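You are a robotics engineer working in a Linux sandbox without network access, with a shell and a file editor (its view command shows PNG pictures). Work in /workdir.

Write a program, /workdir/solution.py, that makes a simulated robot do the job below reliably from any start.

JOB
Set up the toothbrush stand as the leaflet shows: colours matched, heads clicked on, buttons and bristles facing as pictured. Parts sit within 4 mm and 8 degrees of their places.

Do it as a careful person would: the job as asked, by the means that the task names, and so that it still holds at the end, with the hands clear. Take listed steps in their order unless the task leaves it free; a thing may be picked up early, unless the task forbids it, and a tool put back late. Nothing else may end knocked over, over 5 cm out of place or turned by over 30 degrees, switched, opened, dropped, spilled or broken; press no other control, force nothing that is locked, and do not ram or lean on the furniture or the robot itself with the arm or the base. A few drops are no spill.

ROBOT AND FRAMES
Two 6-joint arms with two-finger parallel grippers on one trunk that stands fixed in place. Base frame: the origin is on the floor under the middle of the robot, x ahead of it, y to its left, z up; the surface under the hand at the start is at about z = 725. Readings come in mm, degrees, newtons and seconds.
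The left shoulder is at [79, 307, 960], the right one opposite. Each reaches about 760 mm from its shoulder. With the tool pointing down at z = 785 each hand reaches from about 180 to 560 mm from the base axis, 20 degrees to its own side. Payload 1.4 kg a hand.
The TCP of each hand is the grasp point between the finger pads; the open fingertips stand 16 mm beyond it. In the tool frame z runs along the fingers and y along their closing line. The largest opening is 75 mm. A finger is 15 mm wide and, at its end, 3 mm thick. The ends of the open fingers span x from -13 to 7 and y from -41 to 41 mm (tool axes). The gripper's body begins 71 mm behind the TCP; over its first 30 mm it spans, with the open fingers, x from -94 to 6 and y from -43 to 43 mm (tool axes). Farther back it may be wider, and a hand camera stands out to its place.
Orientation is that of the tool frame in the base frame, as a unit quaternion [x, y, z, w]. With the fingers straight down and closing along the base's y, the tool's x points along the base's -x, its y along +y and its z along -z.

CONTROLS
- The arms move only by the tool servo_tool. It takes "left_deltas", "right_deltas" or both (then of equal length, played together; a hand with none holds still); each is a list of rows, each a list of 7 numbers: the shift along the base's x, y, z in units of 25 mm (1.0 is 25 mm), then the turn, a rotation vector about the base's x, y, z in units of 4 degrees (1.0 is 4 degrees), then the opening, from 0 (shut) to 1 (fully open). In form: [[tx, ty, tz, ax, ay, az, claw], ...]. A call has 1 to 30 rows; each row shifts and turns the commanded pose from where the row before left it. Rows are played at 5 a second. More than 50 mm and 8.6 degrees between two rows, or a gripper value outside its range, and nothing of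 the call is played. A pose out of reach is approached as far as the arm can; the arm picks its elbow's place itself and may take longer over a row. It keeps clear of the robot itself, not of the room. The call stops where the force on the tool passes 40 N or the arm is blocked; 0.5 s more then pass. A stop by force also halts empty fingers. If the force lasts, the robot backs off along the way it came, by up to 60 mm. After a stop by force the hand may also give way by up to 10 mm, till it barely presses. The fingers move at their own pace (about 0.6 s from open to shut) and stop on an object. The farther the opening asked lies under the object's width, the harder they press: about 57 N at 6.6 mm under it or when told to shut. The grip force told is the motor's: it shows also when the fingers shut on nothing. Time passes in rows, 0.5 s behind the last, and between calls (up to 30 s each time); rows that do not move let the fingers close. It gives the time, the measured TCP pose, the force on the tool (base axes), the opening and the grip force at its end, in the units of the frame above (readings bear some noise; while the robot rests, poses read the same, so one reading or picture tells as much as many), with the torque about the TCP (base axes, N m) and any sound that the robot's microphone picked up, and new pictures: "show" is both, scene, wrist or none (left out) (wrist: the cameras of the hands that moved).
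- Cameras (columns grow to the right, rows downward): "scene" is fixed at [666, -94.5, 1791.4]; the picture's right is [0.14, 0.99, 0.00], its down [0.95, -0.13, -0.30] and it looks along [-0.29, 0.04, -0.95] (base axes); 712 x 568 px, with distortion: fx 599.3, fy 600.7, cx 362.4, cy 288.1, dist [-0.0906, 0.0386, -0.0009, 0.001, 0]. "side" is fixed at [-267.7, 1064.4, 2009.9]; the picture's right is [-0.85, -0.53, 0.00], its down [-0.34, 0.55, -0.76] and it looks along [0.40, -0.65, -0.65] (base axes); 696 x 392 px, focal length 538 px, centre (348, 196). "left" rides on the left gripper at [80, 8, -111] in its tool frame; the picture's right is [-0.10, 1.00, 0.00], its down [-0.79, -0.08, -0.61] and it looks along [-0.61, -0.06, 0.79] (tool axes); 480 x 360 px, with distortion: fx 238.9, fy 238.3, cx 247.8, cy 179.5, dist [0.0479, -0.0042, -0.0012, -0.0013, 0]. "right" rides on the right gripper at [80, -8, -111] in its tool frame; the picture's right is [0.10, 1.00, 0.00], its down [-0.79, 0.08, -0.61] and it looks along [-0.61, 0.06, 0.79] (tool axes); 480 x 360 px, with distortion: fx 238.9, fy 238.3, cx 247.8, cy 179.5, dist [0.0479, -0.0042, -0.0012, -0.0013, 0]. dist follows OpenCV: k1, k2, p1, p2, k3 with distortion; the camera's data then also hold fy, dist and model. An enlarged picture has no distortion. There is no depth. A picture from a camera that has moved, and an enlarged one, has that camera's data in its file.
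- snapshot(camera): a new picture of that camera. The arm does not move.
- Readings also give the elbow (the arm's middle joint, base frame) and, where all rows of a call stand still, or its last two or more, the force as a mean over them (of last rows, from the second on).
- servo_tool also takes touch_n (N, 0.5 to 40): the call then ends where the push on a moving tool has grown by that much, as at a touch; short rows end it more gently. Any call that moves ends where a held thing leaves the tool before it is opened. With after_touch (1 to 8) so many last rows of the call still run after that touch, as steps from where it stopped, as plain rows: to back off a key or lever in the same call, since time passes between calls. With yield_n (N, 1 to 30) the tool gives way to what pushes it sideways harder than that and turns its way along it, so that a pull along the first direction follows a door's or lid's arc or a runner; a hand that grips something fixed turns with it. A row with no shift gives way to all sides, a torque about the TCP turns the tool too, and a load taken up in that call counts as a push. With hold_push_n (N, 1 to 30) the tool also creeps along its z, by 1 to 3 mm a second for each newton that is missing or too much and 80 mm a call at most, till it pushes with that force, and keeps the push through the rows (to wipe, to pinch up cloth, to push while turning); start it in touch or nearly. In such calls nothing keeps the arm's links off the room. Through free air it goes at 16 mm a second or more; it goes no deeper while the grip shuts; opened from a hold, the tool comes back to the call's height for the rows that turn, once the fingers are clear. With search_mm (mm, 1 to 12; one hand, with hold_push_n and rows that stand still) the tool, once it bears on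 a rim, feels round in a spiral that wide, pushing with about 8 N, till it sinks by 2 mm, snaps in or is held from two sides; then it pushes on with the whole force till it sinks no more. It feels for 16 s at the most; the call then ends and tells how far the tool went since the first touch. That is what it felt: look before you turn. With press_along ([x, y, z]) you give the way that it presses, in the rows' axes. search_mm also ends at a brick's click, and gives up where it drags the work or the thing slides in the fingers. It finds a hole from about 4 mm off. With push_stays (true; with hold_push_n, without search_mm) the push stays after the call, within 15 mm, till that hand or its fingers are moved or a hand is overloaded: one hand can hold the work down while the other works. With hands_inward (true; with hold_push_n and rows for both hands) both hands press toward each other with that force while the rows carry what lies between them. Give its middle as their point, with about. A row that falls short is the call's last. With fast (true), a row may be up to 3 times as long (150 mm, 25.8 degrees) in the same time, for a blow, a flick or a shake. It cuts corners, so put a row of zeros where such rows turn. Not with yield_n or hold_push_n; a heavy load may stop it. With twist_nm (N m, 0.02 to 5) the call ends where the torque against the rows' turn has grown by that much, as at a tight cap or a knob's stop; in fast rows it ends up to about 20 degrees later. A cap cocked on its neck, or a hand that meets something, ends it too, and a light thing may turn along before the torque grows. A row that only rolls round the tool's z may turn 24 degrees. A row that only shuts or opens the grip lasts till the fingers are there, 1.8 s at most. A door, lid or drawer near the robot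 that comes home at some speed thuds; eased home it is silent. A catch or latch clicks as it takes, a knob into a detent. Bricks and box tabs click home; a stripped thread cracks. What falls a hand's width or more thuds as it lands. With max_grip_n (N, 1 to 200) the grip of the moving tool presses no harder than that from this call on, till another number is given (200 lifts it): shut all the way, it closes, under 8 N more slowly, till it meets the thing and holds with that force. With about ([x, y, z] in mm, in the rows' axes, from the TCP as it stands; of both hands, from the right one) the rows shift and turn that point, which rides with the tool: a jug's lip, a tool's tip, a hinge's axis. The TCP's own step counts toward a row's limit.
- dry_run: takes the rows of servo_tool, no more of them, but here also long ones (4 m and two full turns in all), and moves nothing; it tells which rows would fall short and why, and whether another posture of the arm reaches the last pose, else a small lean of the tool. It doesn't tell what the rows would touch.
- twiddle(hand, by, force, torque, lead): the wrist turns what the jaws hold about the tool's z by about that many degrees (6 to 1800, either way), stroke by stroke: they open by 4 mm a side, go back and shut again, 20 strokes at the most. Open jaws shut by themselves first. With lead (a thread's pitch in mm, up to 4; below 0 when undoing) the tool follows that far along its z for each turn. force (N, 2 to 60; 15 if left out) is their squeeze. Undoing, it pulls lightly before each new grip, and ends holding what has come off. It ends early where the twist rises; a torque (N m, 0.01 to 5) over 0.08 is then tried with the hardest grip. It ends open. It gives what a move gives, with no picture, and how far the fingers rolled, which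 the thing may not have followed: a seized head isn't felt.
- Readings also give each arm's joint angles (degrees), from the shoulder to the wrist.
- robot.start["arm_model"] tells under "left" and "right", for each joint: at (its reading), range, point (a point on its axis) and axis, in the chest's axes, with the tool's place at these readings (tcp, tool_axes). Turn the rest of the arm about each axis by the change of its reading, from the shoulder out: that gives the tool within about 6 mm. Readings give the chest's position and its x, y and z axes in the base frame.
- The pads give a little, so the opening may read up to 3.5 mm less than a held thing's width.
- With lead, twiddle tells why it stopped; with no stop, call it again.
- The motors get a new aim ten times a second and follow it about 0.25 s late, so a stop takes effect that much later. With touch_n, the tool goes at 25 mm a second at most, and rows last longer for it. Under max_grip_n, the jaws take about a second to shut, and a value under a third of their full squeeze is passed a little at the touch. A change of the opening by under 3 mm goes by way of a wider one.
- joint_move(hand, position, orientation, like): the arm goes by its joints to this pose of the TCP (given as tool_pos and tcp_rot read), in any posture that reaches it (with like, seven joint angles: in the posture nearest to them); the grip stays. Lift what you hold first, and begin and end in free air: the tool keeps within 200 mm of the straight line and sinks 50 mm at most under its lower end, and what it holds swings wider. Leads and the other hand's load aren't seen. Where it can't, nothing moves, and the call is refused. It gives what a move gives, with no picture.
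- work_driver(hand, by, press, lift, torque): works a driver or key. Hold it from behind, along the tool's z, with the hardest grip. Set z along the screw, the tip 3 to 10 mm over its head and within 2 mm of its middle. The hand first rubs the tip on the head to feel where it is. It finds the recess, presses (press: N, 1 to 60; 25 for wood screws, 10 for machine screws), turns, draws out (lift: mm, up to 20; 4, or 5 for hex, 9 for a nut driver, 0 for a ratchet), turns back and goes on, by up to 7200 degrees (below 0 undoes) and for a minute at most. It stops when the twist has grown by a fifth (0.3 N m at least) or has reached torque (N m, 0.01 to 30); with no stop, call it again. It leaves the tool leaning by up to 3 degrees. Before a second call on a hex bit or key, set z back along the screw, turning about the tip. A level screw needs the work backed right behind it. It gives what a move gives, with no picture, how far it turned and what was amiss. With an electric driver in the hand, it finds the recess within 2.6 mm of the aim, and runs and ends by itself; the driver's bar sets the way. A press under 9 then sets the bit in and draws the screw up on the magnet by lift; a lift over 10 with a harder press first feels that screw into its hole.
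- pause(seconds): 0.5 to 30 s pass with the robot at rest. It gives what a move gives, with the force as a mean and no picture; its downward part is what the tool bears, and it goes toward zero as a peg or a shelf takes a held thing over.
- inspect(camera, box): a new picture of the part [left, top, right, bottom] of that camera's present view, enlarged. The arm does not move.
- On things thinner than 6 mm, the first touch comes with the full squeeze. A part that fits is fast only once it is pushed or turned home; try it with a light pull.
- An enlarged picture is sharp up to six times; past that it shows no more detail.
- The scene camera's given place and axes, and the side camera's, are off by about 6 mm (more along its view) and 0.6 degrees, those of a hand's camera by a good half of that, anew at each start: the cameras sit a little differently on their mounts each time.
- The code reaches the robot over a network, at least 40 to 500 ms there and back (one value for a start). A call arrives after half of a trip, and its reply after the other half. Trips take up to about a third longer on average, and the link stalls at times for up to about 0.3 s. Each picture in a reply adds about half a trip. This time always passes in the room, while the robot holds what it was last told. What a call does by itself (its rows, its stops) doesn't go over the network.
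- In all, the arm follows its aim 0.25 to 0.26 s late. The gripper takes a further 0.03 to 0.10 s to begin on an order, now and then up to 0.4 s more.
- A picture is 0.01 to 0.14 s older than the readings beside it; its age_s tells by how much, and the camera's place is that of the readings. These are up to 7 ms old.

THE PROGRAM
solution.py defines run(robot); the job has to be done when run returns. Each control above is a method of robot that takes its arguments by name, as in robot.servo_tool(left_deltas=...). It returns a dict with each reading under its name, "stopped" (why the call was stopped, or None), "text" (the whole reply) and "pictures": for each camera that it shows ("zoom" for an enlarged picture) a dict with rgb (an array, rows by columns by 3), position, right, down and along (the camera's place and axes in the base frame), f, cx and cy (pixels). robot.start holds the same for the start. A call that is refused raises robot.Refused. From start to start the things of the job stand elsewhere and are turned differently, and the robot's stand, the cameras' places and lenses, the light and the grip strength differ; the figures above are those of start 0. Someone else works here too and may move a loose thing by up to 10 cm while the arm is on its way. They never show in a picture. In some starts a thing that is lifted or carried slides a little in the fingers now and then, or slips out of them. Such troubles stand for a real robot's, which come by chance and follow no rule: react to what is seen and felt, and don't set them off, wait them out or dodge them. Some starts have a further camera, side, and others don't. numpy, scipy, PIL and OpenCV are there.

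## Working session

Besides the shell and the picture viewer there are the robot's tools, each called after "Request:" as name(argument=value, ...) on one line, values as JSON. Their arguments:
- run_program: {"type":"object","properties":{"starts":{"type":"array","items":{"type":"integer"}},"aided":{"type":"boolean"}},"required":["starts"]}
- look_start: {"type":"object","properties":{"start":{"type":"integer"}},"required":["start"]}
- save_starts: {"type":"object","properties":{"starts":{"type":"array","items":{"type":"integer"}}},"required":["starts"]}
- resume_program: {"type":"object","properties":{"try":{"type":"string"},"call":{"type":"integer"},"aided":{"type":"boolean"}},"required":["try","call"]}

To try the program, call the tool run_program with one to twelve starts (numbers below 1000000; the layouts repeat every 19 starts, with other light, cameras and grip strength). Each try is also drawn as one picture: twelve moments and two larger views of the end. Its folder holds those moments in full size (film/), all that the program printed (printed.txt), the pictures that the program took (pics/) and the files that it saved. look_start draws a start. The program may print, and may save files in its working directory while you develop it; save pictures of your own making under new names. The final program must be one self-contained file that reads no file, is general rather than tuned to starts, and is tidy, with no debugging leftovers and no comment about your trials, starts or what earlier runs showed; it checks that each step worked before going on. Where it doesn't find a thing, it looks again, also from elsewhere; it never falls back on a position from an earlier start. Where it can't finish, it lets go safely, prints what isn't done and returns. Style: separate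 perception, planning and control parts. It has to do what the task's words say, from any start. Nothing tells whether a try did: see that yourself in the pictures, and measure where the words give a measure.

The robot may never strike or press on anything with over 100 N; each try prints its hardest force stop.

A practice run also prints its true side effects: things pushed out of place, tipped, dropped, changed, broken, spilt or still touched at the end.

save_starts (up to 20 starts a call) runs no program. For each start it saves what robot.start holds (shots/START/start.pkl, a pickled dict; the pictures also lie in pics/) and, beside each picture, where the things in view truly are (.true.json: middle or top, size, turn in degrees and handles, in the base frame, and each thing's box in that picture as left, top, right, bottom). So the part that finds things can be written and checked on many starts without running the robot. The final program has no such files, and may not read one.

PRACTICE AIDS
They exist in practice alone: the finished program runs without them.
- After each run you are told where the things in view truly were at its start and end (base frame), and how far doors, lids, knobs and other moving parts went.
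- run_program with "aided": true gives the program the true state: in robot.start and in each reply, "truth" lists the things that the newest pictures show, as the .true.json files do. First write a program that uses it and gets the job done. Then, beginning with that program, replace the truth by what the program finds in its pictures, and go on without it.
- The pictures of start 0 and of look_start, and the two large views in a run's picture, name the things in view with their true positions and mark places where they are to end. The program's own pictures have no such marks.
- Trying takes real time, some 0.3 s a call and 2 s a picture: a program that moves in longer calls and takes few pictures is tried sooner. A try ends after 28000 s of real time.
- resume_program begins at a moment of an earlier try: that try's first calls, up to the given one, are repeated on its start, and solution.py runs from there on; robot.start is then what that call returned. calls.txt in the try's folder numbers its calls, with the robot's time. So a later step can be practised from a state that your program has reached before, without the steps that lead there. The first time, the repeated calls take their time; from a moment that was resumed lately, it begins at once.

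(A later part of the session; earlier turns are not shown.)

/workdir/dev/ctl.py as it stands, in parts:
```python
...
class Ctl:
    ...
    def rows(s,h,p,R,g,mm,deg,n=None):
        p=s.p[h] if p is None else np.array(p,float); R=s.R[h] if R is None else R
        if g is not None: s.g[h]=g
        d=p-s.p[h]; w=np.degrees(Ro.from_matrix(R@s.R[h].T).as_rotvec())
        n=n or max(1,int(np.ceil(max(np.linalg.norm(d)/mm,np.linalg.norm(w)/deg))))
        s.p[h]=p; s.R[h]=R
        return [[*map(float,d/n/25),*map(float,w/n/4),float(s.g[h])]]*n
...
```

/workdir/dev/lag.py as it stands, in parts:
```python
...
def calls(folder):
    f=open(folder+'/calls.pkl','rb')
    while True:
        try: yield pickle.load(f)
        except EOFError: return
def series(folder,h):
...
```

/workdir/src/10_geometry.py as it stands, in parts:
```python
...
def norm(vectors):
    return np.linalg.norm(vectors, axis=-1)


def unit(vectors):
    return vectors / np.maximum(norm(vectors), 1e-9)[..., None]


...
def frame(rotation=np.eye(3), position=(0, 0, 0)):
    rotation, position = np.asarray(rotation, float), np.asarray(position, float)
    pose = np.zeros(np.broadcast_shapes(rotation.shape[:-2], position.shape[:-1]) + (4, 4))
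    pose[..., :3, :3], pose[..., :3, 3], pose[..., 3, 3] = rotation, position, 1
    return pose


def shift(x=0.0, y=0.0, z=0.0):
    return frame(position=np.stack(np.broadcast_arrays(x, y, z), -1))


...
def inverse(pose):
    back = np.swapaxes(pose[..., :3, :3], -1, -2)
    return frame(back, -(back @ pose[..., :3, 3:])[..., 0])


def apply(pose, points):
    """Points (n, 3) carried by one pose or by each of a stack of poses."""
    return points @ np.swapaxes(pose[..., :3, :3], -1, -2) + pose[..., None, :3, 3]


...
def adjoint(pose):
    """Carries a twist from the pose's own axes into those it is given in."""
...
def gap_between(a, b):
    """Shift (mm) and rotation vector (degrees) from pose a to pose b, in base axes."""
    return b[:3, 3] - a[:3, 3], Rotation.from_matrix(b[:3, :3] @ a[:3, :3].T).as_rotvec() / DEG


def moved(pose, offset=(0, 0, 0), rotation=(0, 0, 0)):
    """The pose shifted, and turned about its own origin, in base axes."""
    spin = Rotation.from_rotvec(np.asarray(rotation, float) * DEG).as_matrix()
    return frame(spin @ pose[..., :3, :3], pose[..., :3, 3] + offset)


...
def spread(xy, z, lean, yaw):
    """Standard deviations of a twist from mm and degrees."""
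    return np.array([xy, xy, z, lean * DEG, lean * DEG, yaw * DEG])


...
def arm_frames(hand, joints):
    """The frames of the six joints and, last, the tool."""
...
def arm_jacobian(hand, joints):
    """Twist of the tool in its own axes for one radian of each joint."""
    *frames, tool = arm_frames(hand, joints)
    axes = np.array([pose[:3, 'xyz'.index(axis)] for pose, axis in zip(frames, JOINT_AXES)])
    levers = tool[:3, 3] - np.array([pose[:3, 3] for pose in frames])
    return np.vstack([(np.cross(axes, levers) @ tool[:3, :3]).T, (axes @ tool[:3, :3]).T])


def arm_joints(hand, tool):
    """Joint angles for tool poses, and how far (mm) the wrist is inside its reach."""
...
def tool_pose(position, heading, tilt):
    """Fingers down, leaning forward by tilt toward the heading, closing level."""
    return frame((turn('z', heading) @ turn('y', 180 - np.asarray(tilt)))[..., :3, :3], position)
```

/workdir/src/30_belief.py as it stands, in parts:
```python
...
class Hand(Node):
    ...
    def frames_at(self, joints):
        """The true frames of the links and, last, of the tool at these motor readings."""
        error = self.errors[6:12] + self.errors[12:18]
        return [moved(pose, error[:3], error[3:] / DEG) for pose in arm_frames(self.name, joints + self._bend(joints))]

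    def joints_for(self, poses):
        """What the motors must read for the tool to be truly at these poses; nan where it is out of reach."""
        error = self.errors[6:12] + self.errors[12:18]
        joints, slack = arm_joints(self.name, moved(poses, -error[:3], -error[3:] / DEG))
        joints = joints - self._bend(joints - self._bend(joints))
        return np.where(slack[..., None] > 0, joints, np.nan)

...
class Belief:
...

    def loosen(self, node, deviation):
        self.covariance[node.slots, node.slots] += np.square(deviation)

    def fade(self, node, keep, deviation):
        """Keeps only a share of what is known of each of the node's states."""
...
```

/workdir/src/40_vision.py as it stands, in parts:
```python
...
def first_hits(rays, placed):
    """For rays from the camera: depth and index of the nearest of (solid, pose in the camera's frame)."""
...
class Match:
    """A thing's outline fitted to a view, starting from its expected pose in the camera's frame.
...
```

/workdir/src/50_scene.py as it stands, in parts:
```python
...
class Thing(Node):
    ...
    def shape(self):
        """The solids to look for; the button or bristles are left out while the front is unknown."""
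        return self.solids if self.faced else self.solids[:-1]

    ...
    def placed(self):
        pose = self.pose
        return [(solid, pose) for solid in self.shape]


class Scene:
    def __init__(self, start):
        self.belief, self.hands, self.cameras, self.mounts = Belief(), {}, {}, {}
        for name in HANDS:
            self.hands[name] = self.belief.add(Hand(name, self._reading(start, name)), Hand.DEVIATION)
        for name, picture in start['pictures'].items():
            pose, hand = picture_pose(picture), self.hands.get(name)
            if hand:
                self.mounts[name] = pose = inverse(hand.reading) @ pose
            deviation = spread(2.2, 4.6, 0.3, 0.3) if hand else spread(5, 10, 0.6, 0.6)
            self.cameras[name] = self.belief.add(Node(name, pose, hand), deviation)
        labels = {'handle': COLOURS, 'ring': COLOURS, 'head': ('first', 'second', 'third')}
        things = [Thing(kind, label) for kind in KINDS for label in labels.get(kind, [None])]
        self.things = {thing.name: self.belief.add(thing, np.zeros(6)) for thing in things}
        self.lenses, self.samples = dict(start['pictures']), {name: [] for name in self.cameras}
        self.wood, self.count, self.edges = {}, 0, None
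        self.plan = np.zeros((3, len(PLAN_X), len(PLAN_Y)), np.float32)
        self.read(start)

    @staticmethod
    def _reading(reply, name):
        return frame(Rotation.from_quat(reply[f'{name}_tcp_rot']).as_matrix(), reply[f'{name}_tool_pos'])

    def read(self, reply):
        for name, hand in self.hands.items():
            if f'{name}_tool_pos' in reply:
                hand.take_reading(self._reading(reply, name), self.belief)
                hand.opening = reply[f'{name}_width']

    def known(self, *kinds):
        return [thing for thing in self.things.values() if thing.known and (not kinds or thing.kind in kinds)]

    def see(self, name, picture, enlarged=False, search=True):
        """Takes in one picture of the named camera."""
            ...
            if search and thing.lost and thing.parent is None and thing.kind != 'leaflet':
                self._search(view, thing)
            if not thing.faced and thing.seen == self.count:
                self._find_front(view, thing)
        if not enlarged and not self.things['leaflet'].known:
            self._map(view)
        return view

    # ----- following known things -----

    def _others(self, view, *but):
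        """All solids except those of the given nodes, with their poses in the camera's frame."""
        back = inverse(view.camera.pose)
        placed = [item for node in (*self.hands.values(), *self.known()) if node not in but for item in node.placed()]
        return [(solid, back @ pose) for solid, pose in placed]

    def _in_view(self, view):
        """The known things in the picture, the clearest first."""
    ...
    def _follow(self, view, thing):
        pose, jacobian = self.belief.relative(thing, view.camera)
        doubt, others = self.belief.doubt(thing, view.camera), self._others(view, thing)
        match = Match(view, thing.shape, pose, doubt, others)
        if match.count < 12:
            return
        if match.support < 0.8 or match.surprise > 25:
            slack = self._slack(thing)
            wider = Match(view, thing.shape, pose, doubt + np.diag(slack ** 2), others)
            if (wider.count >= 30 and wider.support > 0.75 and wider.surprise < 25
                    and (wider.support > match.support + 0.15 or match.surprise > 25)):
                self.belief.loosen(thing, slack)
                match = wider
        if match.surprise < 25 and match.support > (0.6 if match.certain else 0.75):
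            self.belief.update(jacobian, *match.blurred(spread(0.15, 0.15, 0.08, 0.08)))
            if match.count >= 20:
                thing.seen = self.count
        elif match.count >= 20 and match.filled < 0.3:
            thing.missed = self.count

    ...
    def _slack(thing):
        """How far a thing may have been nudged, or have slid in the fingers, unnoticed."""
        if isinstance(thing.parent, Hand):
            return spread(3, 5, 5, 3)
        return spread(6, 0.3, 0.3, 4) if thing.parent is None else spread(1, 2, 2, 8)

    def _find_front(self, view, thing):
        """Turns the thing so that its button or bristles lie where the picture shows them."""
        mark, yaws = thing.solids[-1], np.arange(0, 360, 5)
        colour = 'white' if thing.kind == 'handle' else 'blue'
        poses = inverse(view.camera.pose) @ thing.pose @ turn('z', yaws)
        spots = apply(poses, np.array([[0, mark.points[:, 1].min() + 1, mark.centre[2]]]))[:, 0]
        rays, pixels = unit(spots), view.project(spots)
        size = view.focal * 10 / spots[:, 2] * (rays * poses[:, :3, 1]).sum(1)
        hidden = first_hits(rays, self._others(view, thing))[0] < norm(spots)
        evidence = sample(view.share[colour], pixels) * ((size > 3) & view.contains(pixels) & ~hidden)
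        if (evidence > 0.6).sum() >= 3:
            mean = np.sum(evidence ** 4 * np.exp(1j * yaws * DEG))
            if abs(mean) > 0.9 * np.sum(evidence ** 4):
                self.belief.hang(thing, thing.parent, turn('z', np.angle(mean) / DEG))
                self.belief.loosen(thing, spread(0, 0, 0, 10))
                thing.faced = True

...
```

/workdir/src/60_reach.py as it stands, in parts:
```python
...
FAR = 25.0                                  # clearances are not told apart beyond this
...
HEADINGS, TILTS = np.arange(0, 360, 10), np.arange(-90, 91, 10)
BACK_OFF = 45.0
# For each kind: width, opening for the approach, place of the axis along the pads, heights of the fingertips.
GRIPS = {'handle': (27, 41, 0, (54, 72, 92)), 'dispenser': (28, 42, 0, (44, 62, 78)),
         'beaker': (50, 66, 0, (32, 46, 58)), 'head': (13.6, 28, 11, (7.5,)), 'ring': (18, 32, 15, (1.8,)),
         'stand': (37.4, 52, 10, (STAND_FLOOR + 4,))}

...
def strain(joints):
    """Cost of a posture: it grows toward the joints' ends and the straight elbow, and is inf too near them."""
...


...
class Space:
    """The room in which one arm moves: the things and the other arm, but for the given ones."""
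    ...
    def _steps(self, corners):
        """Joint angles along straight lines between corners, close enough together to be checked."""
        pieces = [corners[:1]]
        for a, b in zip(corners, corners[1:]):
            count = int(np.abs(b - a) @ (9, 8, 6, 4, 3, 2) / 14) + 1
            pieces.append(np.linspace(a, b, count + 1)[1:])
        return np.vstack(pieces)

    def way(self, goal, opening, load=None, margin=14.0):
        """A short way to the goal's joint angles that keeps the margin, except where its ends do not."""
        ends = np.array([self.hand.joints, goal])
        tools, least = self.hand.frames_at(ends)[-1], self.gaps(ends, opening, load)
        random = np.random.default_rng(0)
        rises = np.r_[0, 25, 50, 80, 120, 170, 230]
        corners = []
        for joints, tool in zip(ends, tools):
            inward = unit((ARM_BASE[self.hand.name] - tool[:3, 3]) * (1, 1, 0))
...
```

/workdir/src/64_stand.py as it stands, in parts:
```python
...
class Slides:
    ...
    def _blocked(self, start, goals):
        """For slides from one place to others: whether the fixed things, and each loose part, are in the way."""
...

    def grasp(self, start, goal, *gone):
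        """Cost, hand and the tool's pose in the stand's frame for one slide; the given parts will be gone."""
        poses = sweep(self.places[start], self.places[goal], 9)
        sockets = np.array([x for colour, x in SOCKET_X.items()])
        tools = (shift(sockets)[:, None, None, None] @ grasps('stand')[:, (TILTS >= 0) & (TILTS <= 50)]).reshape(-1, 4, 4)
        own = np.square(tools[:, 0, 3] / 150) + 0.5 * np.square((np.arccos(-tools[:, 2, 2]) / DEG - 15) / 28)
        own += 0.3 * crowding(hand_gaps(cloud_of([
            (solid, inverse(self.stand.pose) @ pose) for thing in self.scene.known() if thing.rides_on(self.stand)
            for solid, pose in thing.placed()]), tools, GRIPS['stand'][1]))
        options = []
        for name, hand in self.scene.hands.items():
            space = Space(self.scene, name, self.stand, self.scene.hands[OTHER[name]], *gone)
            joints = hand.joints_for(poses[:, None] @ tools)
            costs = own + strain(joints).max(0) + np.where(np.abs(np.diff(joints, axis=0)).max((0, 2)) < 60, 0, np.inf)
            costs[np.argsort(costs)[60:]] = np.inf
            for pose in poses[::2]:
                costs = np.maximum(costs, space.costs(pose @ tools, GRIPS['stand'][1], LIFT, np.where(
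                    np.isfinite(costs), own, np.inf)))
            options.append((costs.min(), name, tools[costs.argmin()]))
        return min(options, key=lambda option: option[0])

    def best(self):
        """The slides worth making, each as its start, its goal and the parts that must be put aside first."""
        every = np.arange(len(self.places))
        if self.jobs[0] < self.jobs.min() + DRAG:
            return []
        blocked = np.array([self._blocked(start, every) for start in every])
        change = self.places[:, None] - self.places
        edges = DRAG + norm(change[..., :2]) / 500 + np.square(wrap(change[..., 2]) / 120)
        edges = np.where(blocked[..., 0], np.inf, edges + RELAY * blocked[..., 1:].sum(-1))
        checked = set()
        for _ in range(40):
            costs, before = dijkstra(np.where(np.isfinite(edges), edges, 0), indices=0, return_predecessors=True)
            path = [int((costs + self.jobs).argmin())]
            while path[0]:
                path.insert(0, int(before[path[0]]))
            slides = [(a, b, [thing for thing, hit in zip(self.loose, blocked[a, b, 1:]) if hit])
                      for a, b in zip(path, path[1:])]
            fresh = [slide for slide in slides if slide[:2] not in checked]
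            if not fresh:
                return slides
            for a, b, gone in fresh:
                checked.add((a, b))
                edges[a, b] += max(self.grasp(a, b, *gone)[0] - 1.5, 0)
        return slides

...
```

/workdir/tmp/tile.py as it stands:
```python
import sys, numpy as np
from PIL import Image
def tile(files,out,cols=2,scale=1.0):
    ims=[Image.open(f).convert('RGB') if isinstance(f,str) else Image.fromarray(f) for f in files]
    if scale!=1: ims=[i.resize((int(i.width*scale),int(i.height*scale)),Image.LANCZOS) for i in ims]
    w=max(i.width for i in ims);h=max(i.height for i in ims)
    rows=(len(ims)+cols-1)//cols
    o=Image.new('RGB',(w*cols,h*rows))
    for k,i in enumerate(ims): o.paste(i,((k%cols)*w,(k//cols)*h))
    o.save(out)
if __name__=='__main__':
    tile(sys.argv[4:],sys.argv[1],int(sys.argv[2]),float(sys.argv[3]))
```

```bash
cd /workdir; cat dev/lag.py; cd dev; cat > lag2.py <<'EOF'
from load import *
from lag import calls
def paths(folder,h):
    "per servo call: aim joints along the rows, reading joints at the end"
    out=[]
    for name,k,r in calls(folder):
        if name=='start': aim=Scene._reading(r,h); out.append(([arm_joints(h,aim)[0]],arm_joints(h,aim)[0],r)); continue
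        if name!='servo_tool' or h+'_deltas' not in k: continue
        P=[]
        for row in k[h+'_deltas']:
            aim=moved(aim,np.array(row[:3])*25,np.array(row[3:6])*4); P.append(arm_joints(h,aim)[0])
        rd=Scene._reading(r,h)
        bad=r['stopped'] or 'out of reach' in r['text']
        out.append((P,arm_joints(h,rd)[0],dict(r,bad=bad)))
        if bad: aim=rd
    return out
if __name__=='__main__':
    D=paths('/workdir/runs/'+sys.argv[1],sys.argv[2]); prev=D[0][1]
    for P,q,r in D[1:int(sys.argv[3])]:
        print(f"{r['clock']:5.0f}",'q',q.round(0),'dq',q-prev,'lag',P[-1]-q, 'F',np.array(r[sys.argv[2]+'_force']),'BAD' if r['bad'] else ''); prev=q
EOF
python3 lag2.py 011_start0 left 36
```

```text
from load import *
def calls(folder):
    f=open(folder+'/calls.pkl','rb')
    while True:
        try: yield pickle.load(f)
        except EOFError: return
def series(folder,h):
    out=[]
    for i,(n,k,r) in enumerate(calls(folder)):
        if n=='start':
            aim=Scene._reading(r,h); mount=inverse(aim)@picture_pose(r['pictures'][h])
        elif n=='servo_tool' and h+'_deltas' in k:
            path=[aim]
            for row in k[h+'_deltas']: aim=moved(aim,np.array(row[:3])*25,np.array(row[3:6])*4); path.append(aim)
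            P=Scene._reading(r,h)
            if r['stopped']: aim=P
            out.append(dict(i=i,aim=aim,path=np.array(path),P=P,F=r[h+'_force'],w=r[h+'_width'],j=r[h+'_joint angles'],stop=r['stopped']))
        elif n in('inspect','snapshot') and k['camera']==h and out:
            out[-1]['P']=picture_pose(list(r['pictures'].values())[0])@inverse(mount)
    return out
if __name__=='__main__':
    h=sys.argv[2]; o=series(sys.argv[1],h); prev=None
    for e in o:
        qa,q=arm_joints(h,e['aim'])[0],arm_joints(h,e['P'])[0]
        if prev is not None and int(sys.argv[3])<=e['i']<=int(sys.argv[4]): print(e['i'],'daim',np.round(qa-prev[0],2),'dq',np.round(q-prev[1],2),'lag',np.round(qa-q,2))
        prev=qa,q
    6 q [-31.  18. -13.  80.   4.  -7.] dq [-53.24  -7.23  -4.     7.77   3.72 -28.82] lag [ 0.03  0.03  0.07 -0.02  0.08 -0.  ] F [ 0.6 -0.7 -0.8] 
   12 q [14.  9.  2. 80.  3.  4.] dq [45.4  -9.79 14.64 -0.25 -1.12 11.33] lag [-0.16  0.13 -0.15  0.15 -0.17 -0.1 ] F [-0.2 -0.1  0.4] 
   16 q [-1. -7. 13. 65.  1. -1.] dq [-14.78 -16.02  11.17 -15.7   -2.5   -4.88] lag [-0.08 -0.02 -0.02  0.04 -0.14 -0.13] F [0.3 0.1 0.3] 
   65 q [-16.  12.  -4.  61.   0.   4.] dq [-15.45  19.49 -16.51  -3.11  -0.68   4.2 ] lag [-0.08  0.62 -0.91  0.51 -0.32  0.08] F [ 0.6  0.2 -0.8] 
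   73 q [15. -0. 10. 71.  1.  5.] dq [ 30.95 -12.34  13.41   9.42   1.28   1.85] lag [-0.03 -0.26  0.23  0.11 -0.1  -0.31] F [-0.4  0.7  0.4] 
```

```bash
cd /workdir/dev; python3 lag.py ../runs/010_start0 left 0 110 | cut -c1-170 | head -45
```

```text
4 daim [44.91 -9.65 14.37 -0.11 -0.97 10.87] dq [45.03 -9.28 14.16  0.02 -0.46 10.76] lag [-0.11  0.1  -0.28  0.23 -0.15  0.08]
7 daim [-14.37 -16.56  11.56 -15.86  -2.92  -4.36] dq [-14.31 -16.48  11.23 -15.61  -3.09  -4.21] lag [-0.17  0.03  0.04 -0.02  0.02 -0.07]
11 daim [-25.79  25.87  -0.73 -14.16  -2.46  19.07] dq [-25.84  25.42  -0.41 -14.32  -2.32  18.72] lag [-0.12  0.48 -0.27  0.15 -0.12  0.28]
13 daim [-0.33  3.98  4.79 -8.69 -0.52 -0.05] dq [-0.24  4.25  4.96 -8.94 -0.57  0.35] lag [-0.2   0.22 -0.45  0.39 -0.07 -0.11]
16 daim [-0.4   4.42  1.9  -6.58  0.13 -0.83] dq [-0.32  3.94  1.96 -6.48  0.03 -0.75] lag [-0.29  0.69 -0.5   0.29  0.02 -0.19]
18 daim [-0.23  0.32  0.2  -0.25  0.06 -0.06] dq [-0.16  0.47  0.18 -0.37 -0.07 -0.11] lag [-0.35  0.54 -0.49  0.41  0.15 -0.14]
20 daim [0. 0. 0. 0. 0. 0.] dq [ 0.01 -0.01  0.08  0.09 -0.03  0.02] lag [-0.36  0.55 -0.56  0.32  0.18 -0.16]
22 daim [ 0.08 -1.12 -0.39  1.54 -0.14  0.11] dq [-0.04 -0.18 -0.6   1.31  0.09 -0.06] lag [-0.23 -0.38 -0.36  0.54 -0.05  0.01]
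23 daim [-0.   -2.6  -2.51  5.11  0.   -0.  ] dq [-0.02 -2.67 -2.01  5.18 -0.08  0.01] lag [-0.21 -0.31 -0.85  0.47  0.03 -0.01]
26 daim [-14.09   6.67 -18.19  10.31   6.49 -36.35] dq [-14.33   6.16 -18.36  10.32   6.34 -36.3 ] lag [ 0.03  0.2  -0.69  0.46  0.19 -0.06]
28 daim [ 0.11  2.04  3.28 -4.38  0.24 -0.41] dq [ 0.09  1.69  3.82 -4.83  0.3  -0.44] lag [ 0.06  0.55 -1.23  0.91  0.13 -0.03]
31 daim [ 0.19  0.43 -0.55  0.51 -0.06 -0.04] dq [ 0.11  0.94 -1.07  1.16  0.19 -0.17] lag [ 0.14  0.04 -0.72  0.25 -0.11  0.1 ]
33 daim [ 0.15 -0.43  0.33 -0.51 -0.33  0.06] dq [ 0.15 -0.05  0.08 -0.46 -0.12  0.06] lag [ 0.14 -0.34 -0.47  0.21 -0.33  0.1 ]
35 daim [ 0.03 -0.28  0.18  0.01 -0.23 -0.13] dq [ 0.15 -0.34  0.4  -0.29 -0.4   0.  ] lag [ 0.02 -0.27 -0.68  0.51 -0.16 -0.03]
37 daim [-0.03  0.06 -0.3   0.31  0.02  0.07] dq [-0.01 -0.11  0.02 -0.   -0.   -0.  ] lag [ 0.   -0.1  -1.    0.82 -0.14  0.04]
40 daim [-0.04  1.31  1.46 -2.59 -0.06  0.02] dq [-0.1   0.92  0.9  -1.73  0.04 -0.01] lag [ 0.06  0.29 -0.44 -0.04 -0.24  0.08]
42 daim [-0.1   1.32  1.55 -2.84 -0.   -0.03] dq [-0.02  1.4   1.67 -2.99 -0.04 -0.05] lag [-0.01  0.21 -0.55  0.11 -0.2   0.1 ]
44 daim [-0.03  0.82  0.51 -0.07  0.04 -0.05] dq [-0.04  0.35  0.27 -0.4  -0.03 -0.01] lag [-0.    0.68 -0.32  0.43 -0.12  0.06]
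46 daim [-0.01 -0.7  -0.55  0.1  -0.07 -0.08] dq [-0.02  0.22 -0.47  0.36 -0.1  -0.03] lag [ 0.01 -0.25 -0.4   0.17 -0.08  0.01]
47 daim [0. 0. 0. 0. 0. 0.] dq [ 0.11 -0.22  0.37 -0.46 -0.09 -0.  ] lag [-0.1  -0.03 -0.76  0.63  0.01  0.01]
48 daim [-0.16 -4.88 -2.13  6.79 -0.18 -0.24] dq [-0.12 -5.02 -1.85  6.88 -0.03 -0.06] lag [-0.14  0.11 -1.05  0.54 -0.14 -0.17]
51 daim [-0.3  -3.69 -3.62  7.24  0.06 -0.36] dq [-0.2  -3.52 -4.08  7.7   0.02 -0.13] lag [-0.24 -0.05 -0.58  0.08 -0.09 -0.4 ]
52 daim [ 38.36 -28.88  45.49 -32.   -28.21  60.7 ] dq [ 38.49 -29.26  45.09 -32.01 -28.3   60.21] lag [-0.37  0.32 -0.18  0.09 -0.    0.1 ]
54 daim [-2.61  7.81  1.16 -9.87  1.36 -2.5 ] dq [-2.42  7.96  1.31 -9.82  1.16 -2.08] lag [-0.55  0.17 -0.32  0.04  0.2  -0.32]
57 daim [-0.71 -0.26  0.3  -0.62  0.71 -0.48] dq [-0.79 -0.08  0.2  -0.68  0.63 -0.44] lag [-0.47 -0.   -0.22  0.1   0.28 -0.36]
59 daim [-2.97  7.21 -0.23 -8.21  1.55 -3.05] dq [-2.79  6.73  0.15 -8.01  1.24 -2.67] lag [-0.66  0.48 -0.6  -0.1   0.59 -0.74]
61 daim [-0.05  0.6  -0.33 -0.17  0.02 -0.08] dq [-0.17  0.77 -0.29 -0.48  0.14 -0.57] lag [-0.53  0.32 -0.65  0.21  0.47 -0.25]
63 daim [0. 0. 0. 0. 0. 0.] dq [ 0.06  0.1  -0.3   0.13 -0.02 -0.01] lag [-0.59  0.22 -0.36  0.08  0.5  -0.24]
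65 daim [ 0.17 -1.31 -0.85  2.03 -0.2   0.07] dq [-0.11 -0.34 -0.84  1.97  0.08  0.04] lag [-0.3  -0.75 -0.36  0.14  0.22 -0.22]
66 daim [-0.   -3.8  -2.52  6.31  0.   -0.  ] dq [ 0.1  -4.33 -1.99  6.46  0.02 -0.11] lag [-0.4  -0.22 -0.89 -0.01  0.2  -0.11]
69 daim [-44.    26.34 -44.82  12.56  36.37 -53.69] dq [-44.41  26.05 -45.34  13.11  36.36 -53.8 ] lag [ 0.01  0.08 -0.38 -0.56  0.21  0.01]
71 daim [ 1.   -0.97  8.54 -7.97 -0.35 -0.67] dq [ 0.92 -0.49  8.56 -7.78 -0.24 -0.68] lag [ 0.09 -0.4  -0.4  -0.75  0.1   0.02]
74 daim [ 0.13 -0.58  0.05  0.   -0.25 -0.1 ] dq [ 0.05 -0.57  0.43 -0.34 -0.   -0.13] lag [ 0.18 -0.42 -0.78 -0.4  -0.16  0.04]
76 daim [ 0.08  0.09 -0.62  0.59 -0.22 -0.04] dq [ 0.25  0.03 -0.1   0.16 -0.54  0.09] lag [ 0.01 -0.36 -1.3   0.03  0.16 -0.08]
78 daim [-0.07  0.16 -0.58  0.35  0.26 -0.13] dq [-0.13 -0.01 -0.86  0.52  0.44 -0.22] lag [ 0.07 -0.2  -1.01 -0.14 -0.01  0.  ]
80 daim [-0.16  0.24  0.09 -0.04 -0.08  0.05] dq [-0.06 -0.    0.14 -0.29 -0.11 -0.03] lag [-0.03  0.05 -1.07  0.12  0.02  0.08]
82 daim [-0.17  0.32 -0.26  0.48  0.01  0.05] dq [-0.08  0.11 -0.33  0.86  0.02 -0.02] lag [-0.12  0.25 -1.   -0.25  0.01  0.14]
84 daim [-0.01  1.55  1.64 -3.31  0.01  0.14] dq [-0.05  1.34  1.09 -2.77  0.01 -0.04] lag [-0.09  0.47 -0.46 -0.8   0.02  0.32]
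86 daim [-0.15  1.41  1.4  -2.76  0.02 -0.05] dq [-0.24  1.33  1.28 -2.43  0.38  0.09] lag [ 0.01  0.56 -0.34 -1.13 -0.34  0.18]
88 daim [-0.03  1.04  0.61  1.7  -0.39 -0.07] dq [-0.    0.69  0.11 -0.47 -0.23 -0.05] lag [-0.02  0.91  0.16  1.04 -0.49  0.16]
90 daim [ 0.03 -0.67 -1.12 -1.19  0.39 -0.12] dq [-0.09  0.15 -0.39  0.26  0.13  0.02] lag [ 0.1   0.09 -0.57 -0.42 -0.24  0.03]
91 daim [0. 0. 0. 0. 0. 0.] dq [-0.02 -0.01 -0.02  0.03  0.01 -0.02] lag [ 0.12  0.09 -0.55 -0.44 -0.25  0.04]
92 daim [-1.56 -7.14  3.22  4.1   0.99 -1.04] dq [-1.44 -6.92  2.91  3.36  0.81 -1.  ] lag [-0.   -0.13 -0.25  0.3  -0.07 -0.  ]
95 daim [-1.45 -6.96  2.5   4.73  0.78 -1.24] dq [-1.54 -6.93  2.28  4.98  0.87 -1.22] lag [ 0.09 -0.16 -0.03  0.04 -0.15 -0.02]
96 daim [ 72.02 -22.08  -2.57  48.03 -15.79  28.03] dq [ 72.09 -22.44  -2.23  47.7  -15.68  28.01] lag [ 0.02  0.2  -0.36  0.38 -0.27  0.01]
```

```bash
cd /workdir/dev; cat > lag2.py <<'EOF'
from load import *
from lag import series
import sys
for run in sys.argv[1:]:
  for h in HANDS:
    o=series('/workdir/runs/'+run,h)
    if len(o)<25: continue
    s=np.zeros(6); rows=[]; band=np.array([.1,.35,.25,.2,.2,.2])
    for e in o:
        J=arm_joints(h,e['path'])[0]
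        for d in np.diff(J,axis=0): s=(s+d/band).clip(-1,1)
        q=arm_joints(h,e['P'])[0]; rows.append((s.copy(),J[-1]-q,np.abs(J[-1]-J[0]).max(),gap_between(e['P'],e['aim'])[0],q,bool(e['stop']) or norm(e['F'])>4.5))
    X=[];Y=[];Z=[];Q=[]
    for a,b in zip(rows,rows[1:]):
        if b[2]<12 and not a[5] and not b[5] and norm(b[3])<9 and norm(a[3])<9: X.append(b[0]-a[0]);Y.append(b[1]-a[1]);Z.append(b[3]-a[3]);Q.append(b[4])
    X,Y,Z=map(np.array,(X,Y,Z)); k=(X*Y).sum(0)/(X*X).sum(0)
    # cartesian fit
    A=np.array([(arm_frames(h,q)[-1][:3,:3]@arm_jacobian(h,q)[:3])*x*DEG for q,x in zip(Q,X)]); kk=np.linalg.lstsq(A.reshape(-1,6)[:,:4],Z.ravel(),rcond=None)[0]
    print(run,h,len(X),'k',k,'cart k',kk,'raw',Z.std(0),'res',(Z-A[:,:,:4]@kk).std(0))
EOF
python3 lag2.py 010_start0 012_start0 012_start10 012_start17 012_start19 009_start0
```

```text
010_start0 left 31 k [0.1  0.39 0.09 0.11 0.15 0.17] cart k [0.05 0.34 0.19 0.11] raw [1.33 1.07 2.38] res [1.15 0.84 1.23]
010_start0 right 73 k [0.05 0.35 0.05 0.07 0.11 0.13] cart k [0.04 0.31 0.09 0.09] raw [1.35 0.76 2.22] res [1.17 0.72 1.7 ]
012_start0 right 44 k [ 0.09  0.29 -0.01  0.29  0.21  0.11] cart k [0.03 0.39 0.08 0.22] raw [1.31 0.55 2.57] res [1.03 0.52 1.52]
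012_start10 right 55 k [0.11 0.21 0.31 0.27 0.2  0.25] cart k [0.1  0.35 0.13 0.1 ] raw [1.58 1.2  1.79] res [1.21 1.1  1.14]
012_start17 right 51 k [0.09 0.17 0.14 0.24 0.15 0.09] cart k [0.07 0.31 0.1  0.15] raw [1.37 0.84 1.81] res [1.02 0.75 1.21]
012_start19 right 48 k [0.11 0.39 0.24 0.22 0.18 0.1 ] cart k [0.05 0.39 0.17 0.17] raw [1.39 0.65 2.36] res [0.99 0.56 1.15]Traceback (most recent call last):
  File "/workdir/dev/lag2.py", line 6, in <module>
    o=series('/workdir/runs/'+run,h)
  File "/workdir/dev/lag.py", line 9, in series
    for i,(n,k,r) in enumerate(calls(folder)):
                     ~~~~~~~~~^^^^^^^^^^^^^^^
  File "/workdir/dev/lag.py", line 3, in calls
    f=open(folder+'/calls.pkl','rb')
FileNotFoundError: [Errno 2] No such file or directory: '/workdir/runs/009_start0/calls.pkl'
```

```bash
cd /workdir; python3 - <<'EOF'
p='src/30_belief.py'; s=open(p).read()
s=s.replace('''    def loosen(self, node, deviation):
        self.covariance[node.slots, node.slots] += np.square(deviation)
''','''    def loosen(self, node, deviation):
        """Adds doubt, given as standard deviations or as a covariance."""
        self.covariance[np.ix_(node.slots, node.slots)] += deviation if deviation.ndim == 2 else np.diag(deviation ** 2)
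''')
open(p,'w').write(s)

p='src/50_scene.py'; s=open(p).read()
s=s.replace('''            slack = self._slack(thing)
            wider = Match(view, thing.shape, pose, doubt + np.diag(slack ** 2), others)''','''            slack = thing.slack()
            wider = Match(view, thing.shape, pose, doubt + slack, others)''')
a=s.index("    @staticmethod\n    def _slack"); b=s.index("    def _find_front")
s=s[:a]+s[b:]
s=s.replace('''        return [(solid, pose) for solid in self.shape]

''','''        return [(solid, pose) for solid in self.shape]

    def slack(self):
        """The covariance of how far it may have been nudged, or have slid in the fingers, unnoticed."""
        if isinstance(self.parent, Hand):
            slides = adjoint(inverse(self.local)) * (3, 1, 4, 2 * DEG, 6 * DEG, 2 * DEG)
            return slides @ slides.T + np.diag(spread(0, 2, 0, 4) ** 2)
        return np.diag((spread(6, 0.3, 0.3, 4) if self.parent is None else spread(1, 2, 2, 8)) ** 2)

    def span(self, low=0.0, high=np.inf):
        """The corners of a box around the part of the thing between two heights."""
        points = np.vstack([solid.points for solid in self.solids])
        least, most = points.min(0), points.max(0)
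        least[2], most[2] = max(low, least[2]), min(high, most[2])
        return apply(self.pose, np.array(list(itertools.product(*zip(least, most)))))

''',1)
s=s.replace('''    # ----- following known things -----
''','''    def solids(self, *but):
        """The solids of the arms and the known things with their poses, but for those of the given nodes."""
        return [item for node in (*self.hands.values(), *self.known()) if node not in but for item in node.placed()]

    def clear_share(self, name, camera, points, placed):
        """The share of the points that the named camera would see from this pose, past the given solids."""
        back, lens = inverse(camera), self.lenses[name]
        seen = apply(back, points)
        pixels = (lens['cx'], lens['cy']) + lens['f'] * seen[:, :2] / seen[:, 2:].clip(1, None)
        inside = ((pixels > 20) & (pixels < np.array(lens['rgb'].shape[1::-1]) - 20)).all(1) & (seen[:, 2] > 20)
        if not inside.any():
            return 0.0
        return np.mean(inside & (first_hits(unit(seen), [(solid, back @ pose) for solid, pose in placed])[0] > norm(seen)))

    # ----- following known things -----
''')
s=s.replace('''        """All solids except those of the given nodes, with their poses in the camera's frame."""
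        back = inverse(view.camera.pose)
        placed = [item for node in (*self.hands.values(), *self.known()) if node not in but for item in node.placed()]
        return [(solid, back @ pose) for solid, pose in placed]
''','''        back = inverse(view.camera.pose)
        return [(solid, back @ pose) for solid, pose in self.solids(*but)]
''')
open(p,'w').write(s)

p='src/60_reach.py'; s=open(p).read()
s=s.replace("'dispenser': (28, 42, 0, (44, 62, 78))","'dispenser': (28, 42, 0, (44, 62, 82))")
s=s.replace("'stand': (37.4, 52, 10, (STAND_FLOOR + 4,))","'stand': (37.4, 52, 10, (STAND_FLOOR + 5, STAND_FLOOR + 11))")
a=s.index("    def way(self")
s=s[:a]+'''    def _routes(self, ends):
        """Routes between two postures by corners above and behind them, the shortest first."""
        random, rises, corners = np.random.default_rng(0), np.array([25, 50, 80, 120, 170, 230]), []
        for joints, tool in zip(ends, self.hand.frames_at(ends)[-1]):
            inward = unit((ARM_BASE[self.hand.name] - tool[:3, 3]) * (1, 1, 0))
            poses = np.vstack([frame(position=rises[:, None] * (UP + pull * inward)) @ tool for pull in (0, 0.7)]
                              + [tool @ shift(z=-rises[:4])])
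            every = np.vstack([self.hand.joints_for(poses), joints + rises[1:, None] * (0, -0.12, 0, 0.04, 0, 0)])
            corners.append(np.vstack([joints, every[np.isfinite(strain(every))]]))
        routes = [np.array([ends[0], a, b, ends[1]]) for a in corners[0] for b in corners[1]]
        for _ in range(300):
            a, b = (each[random.integers(len(each))] for each in corners)
            middle = (a + b) / 2 + random.normal((0, -12, 0, 0, 0, 0), (12, 15, 15, 20, 15, 15))
            if np.isfinite(strain(middle)):
                routes.append(np.array([ends[0], a, middle, b, ends[1]]))
        return sorted(routes, key=lambda route: norm(np.diff(route, axis=0) * LEVERS).sum() + 60 * len(route))

    def way(self, goal, opening):
        """Joint angles along a short way to the goal that keeps a margin, except where its ends do not.
        They lie farther apart where there is room."""
        ends = np.array([self.hand.joints, goal])
        places, least = self.hand.frames_at(ends)[-1][:, :3, 3], self.gaps(ends, opening, self.hand.held)
        routes = self._routes(ends)
        for margin, slope, tries in ((FAR - 1, 0.25, 120), (12, 0.15, len(routes))):
            for route in routes[:tries]:
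                steps = self._steps(route)
                apart = cdist(self.hand.frames_at(steps)[-1][:, :3, 3], places)
                need = np.minimum(margin, (least - 2.5 + slope * apart).min(1))
                if len(steps) > 8 and (self.gaps(steps[2::6], opening, self.hand.held) < need[2::6]).any():
                    continue
                gaps = self.gaps(steps, opening, self.hand.held)
                if (gaps >= need).all():
                    roomy = (ndimage.minimum_filter1d(gaps, 7) > FAR - 1) & (apart[:, 1] > 0)
                    return steps[~roomy | (np.arange(len(steps)) % 3 == 0)]
        return None


def viewpoint(scene, name, points, shown, ranges, wish):
    """Joint angles from which a hand's camera sees points on the shown things, from a distance within the ranges.
    wish gives the cost of each direction from the points to the camera."""
    hand, mount, random = scene.hands[name], scene.cameras[name].local, np.random.default_rng(scene.count)
    azimuth, slope, distance = random.uniform((-180, 15, ranges[0]), (180, 90, ranges[1]), (3000, 3)).T
    sight = tool_pose((0, 0, 0), azimuth, slope)[:, :3, 2]
    tools = tool_pose((0, 0, 0), azimuth + random.normal(0, 18, 3000), slope - 38 + random.normal(0, 14, 3000))
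    tools[:, :3, 3] = points.mean(0) - distance[:, None] * sight - tools[:, :3, :3] @ mount[:3, 3]
    joints = hand.joints_for(tools)
    costs = strain(joints) + wish(-sight) + distance / 300 + np.nan_to_num(norm((joints - hand.joints) * LEVERS)) / 1500
    order = np.argsort(costs)[:min(300, np.isfinite(costs).sum())]
    if not len(order):
        return None
    order = order[Space(scene, name).gaps(joints[order], OPEN) > FAR - 1]
    placed, best = scene.solids(hand, *shown), (np.inf, None)
    for index in order[:60]:
        if costs[index] < best[0]:
            share = scene.clear_share(name, tools[index] @ mount, points, placed + hand.placed(joints[index], OPEN)[2:])
            if share > 0.25:
                best = min(best, (costs[index] + 4 * (1 - share), joints[index]), key=lambda option: option[0])
    return best[1]


'''
s=s.replace("@ (9, 8, 6, 4, 3, 2) / 14","@ LEVERS / 14")
s=s.replace("BACK_OFF = 45.0\n","BACK_OFF = 45.0\nLEVERS = np.array([9, 8, 6, 4, 3, 2])        # about how many mm the hand moves for a degree of each joint\nOPEN, SHUT = 75.0, 0.0\n")
open(p,'w').write(s)

p='src/64_stand.py'; s=open(p).read()
s=s.replace("(TILTS >= 0) & (TILTS <= 50)]","(TILTS >= 0) & (TILTS <= 60)]")
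s=s.replace('''        blocked = np.array([self._blocked(start, every) for start in every])
''','''        blocked = np.ones((len(every), len(every), self.maps.shape[-1]), bool)
        blocked[0] = self._blocked(0, every)
        goals = np.argsort(self.jobs)[:40]
        for start in every[1:]:
            blocked[start, goals] = self._blocked(start, goals)
''')
open(p,'w').write(s)
EOF
cat > src/70_driver.py <<'EOF'
# =====================================================================
# Control, part 1: the driver turns postures and true tool poses into rows,
# and hands every reply to the scene.
# =====================================================================

STIFFNESS = np.array([80, 80, 80, 10, 10, 10]) * 1000.0     # of the joints, N mm per radian
FRICTION = np.array([0.06, 0.33, 0.14, 0.14, 0.1, 0.1])     # degrees by which each joint trails its aim


class Trouble(Exception):
    """A step did not go as planned."""


class Driver:
    def __init__(self, robot, scene):
        self.robot, self.scene, self.reply = robot, scene, robot.start
        self.aim = {name: hand.reading for name, hand in scene.hands.items()}
        self.goal = {name: hand.joints for name, hand in scene.hands.items()}
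        self.claw = {name: hand.opening for name, hand in scene.hands.items()}
        self.heading = {name: np.zeros(6) for name in HANDS}        # which way each joint last went
        self.sag = {name: np.zeros((2, 3)) for name in HANDS}       # shift and turn that the aim must be ahead

    def _command(self, name, joints, force):
        """The aim that brings the motors to these angles and pushes with a force (N, base axes) at the TCP."""
        self.heading[name] = (self.heading[name] + (joints - self.goal[name]) / 0.15).clip(-1, 1)
        self.goal[name] = joints
        torques = arm_jacobian(name, joints)[:3].T @ (arm_frames(name, joints)[-1][:3, :3].T @ force)
        ahead = self.heading[name] * FRICTION + torques / STIFFNESS / DEG
        return moved(arm_frames(name, joints + ahead)[-1], *self.sag[name])

    def _rows(self, name, postures, pace, force):
        rows, claw = [], float(np.clip(self.claw[name] / OPEN, 0, 1))
        for joints in postures:
            aim = self._command(name, joints, force)
            offset, rotation = gap_between(self.aim[name], aim)
            count = int(max(norm(offset) / pace, norm(rotation) / np.clip(pace / 4, 2, 8)) + 0.999) or 1
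            rows += [[*map(float, offset / count / 25), *map(float, rotation / count / 4), claw]] * count
            self.aim[name] = aim
        return rows + [[0.0] * 6 + [claw]]

    def play(self, paths, pace=45.0, force=np.zeros(3), free=True, **options):
        """Takes one hand or both through postures, at most pace mm a row. In free air the sag is learnt."""
        rows = {name: self._rows(name, postures, pace, force) for name, postures in paths.items()}
        length, short, self.heard = max(map(len, rows.values())), False, ''
        rows = {name: part + part[-1:] * (length - len(part)) for name, part in rows.items()}
        for first in range(0, length, 30):
            self.reply = self.robot.servo_tool(
                **{f'{name}_deltas': part[first:first + 30] for name, part in rows.items()}, **options)
            self.scene.read(self.reply)
            self.heard += ' '.join(line for line in self.reply['text'].split('\n') if 'heard' in line)
            if self.reply['stopped'] or 'measured one' in self.reply['text'] or 'out of reach' in self.reply['text']:
                short = True
                break
        for name in paths:
            hand = self.scene.hands[name]
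            if short:
                self.aim[name], self.goal[name] = hand.reading, hand.joints
            elif free:
                miss = np.array(gap_between(hand.reading, arm_frames(name, self.goal[name])[-1]))
                self.sag[name] = (self.sag[name] + miss * (0.9 if norm(miss[0]) > 3 else 0.55)).clip(-20, 20)
        if self.reply['stopped'] or (short and first + 30 < length):
            raise Trouble(self.reply['stopped'] or 'the arm fell short of its way')

    def move(self, name, poses, pace, **options):
        """Takes the tool through true poses."""
        postures = self.scene.hands[name].joints_for(np.array(poses))
        if np.isnan(postures).any():
            raise Trouble(f'a pose is out of the {name} arm\'s reach')
        self.play({name: postures}, pace, **options)

    def grip(self, name, opening):
        self.claw[name] = opening
        self.play({name: []}, free=False)
        return self.scene.hands[name].opening

    def look(self, camera):
        self.scene.lenses[camera] = picture = self.robot.snapshot(camera=camera)['pictures'][camera]
        self.scene.see(camera, picture)

    def look_closely(self, camera, points, search=False):
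        """An enlarged picture of these points, if the camera has them in view."""
        lens = self.scene.lenses[camera]
        seen = apply(inverse(self.scene.cameras[camera].pose), points)
        if seen[:, 2].min() < 20:
            return
        size = np.array(lens['rgb'].shape[1::-1])
        pixels = ((lens['cx'], lens['cy']) + lens['f'] * seen[:, :2] / seen[:, 2:]).clip(0, size)
        if np.ptp(pixels, axis=0).min() < 2:
            return
        half = size * np.clip((np.ptp(pixels, axis=0) / size).max() / 2 + 0.03, 1 / 12, 1 / 3)
        middle = ((pixels.min(0) + pixels.max(0)) / 2).clip(half, size - half)
        reply = self.robot.inspect(camera=camera, box=[int(v) for v in (*(middle - half), *(middle + half))])
        self.scene.see(camera, reply['pictures']['zoom'], enlarged=True, search=search)


EOF
grep -h "out of reach" -r runs/*/log.txt | head -3; grep -h "out of reach" -r runs/*/printed.txt | head -3 | cut -c1-400; grep -h "heard" -r runs/*/log.txt | head -3
```

```text
[33 63s]    !!  ['right hand out of reach, approached as far as the arm can: row 7 (row 7: joint 4 at its end (1 is at the shoulder); short by 6.0 mm and 8.0 degrees)']
[38 70s]    !!  ['right hand out of reach, approached as far as the arm can: row 1 (row 1: joint 4 at its end (1 is at the shoulder); short by 1.0 mm and 6.0 degrees)']
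2s  left cmd [ 400.  150. 1000.] err [-9.  16.9  0.8] [-0.6 -0.1 -0.2] F [-1.4, 0.3, -0.4] w 75.0 0.0  ['left hand out of reach, approached as far as the arm can: row 8 (row 8: joint 4 at its end (1 is at the shoulder); short by 20.0 mm and 0.0 degrees)']
28s  left cmd [481.2 -13.4 952. ] err [-8.1 19.3 -7.1] [-0.5 -0.9 -0.1] F [-0.7, 0.2, 0.7] w 75.4 0.1  ['left hand out of reach, approached as far as the arm can: row 5 (row 5: joint 4 at its end (1 is at the shoulder); short by 11.0 mm and 0.0 degrees)']
2s  right cmd [430. -50. 960.] err [-31.9 -48.5  14.2] [ 0.2 -0.3 -9.1] F [-2.0, -0.9, -0.6] w 74.7 0.2  ['right hand out of reach, approached as far as the arm can: row 5 (row 5: joint 4 at its end (1 is at the shoulder); short by 20.0 mm and 3.0 degrees)']
[195 304s]    !!  ['heard: thud']
[216 333s]    !! stopped in row 13 (right hand): the held thing left the tool; the commanded pose is now the measured one ['heard: thud, thud', 'stopped in row 13 (right hand): the held thing left the tool; the commanded pose is now the measured one']
[294 452s]    !!  ['heard: snap']
```

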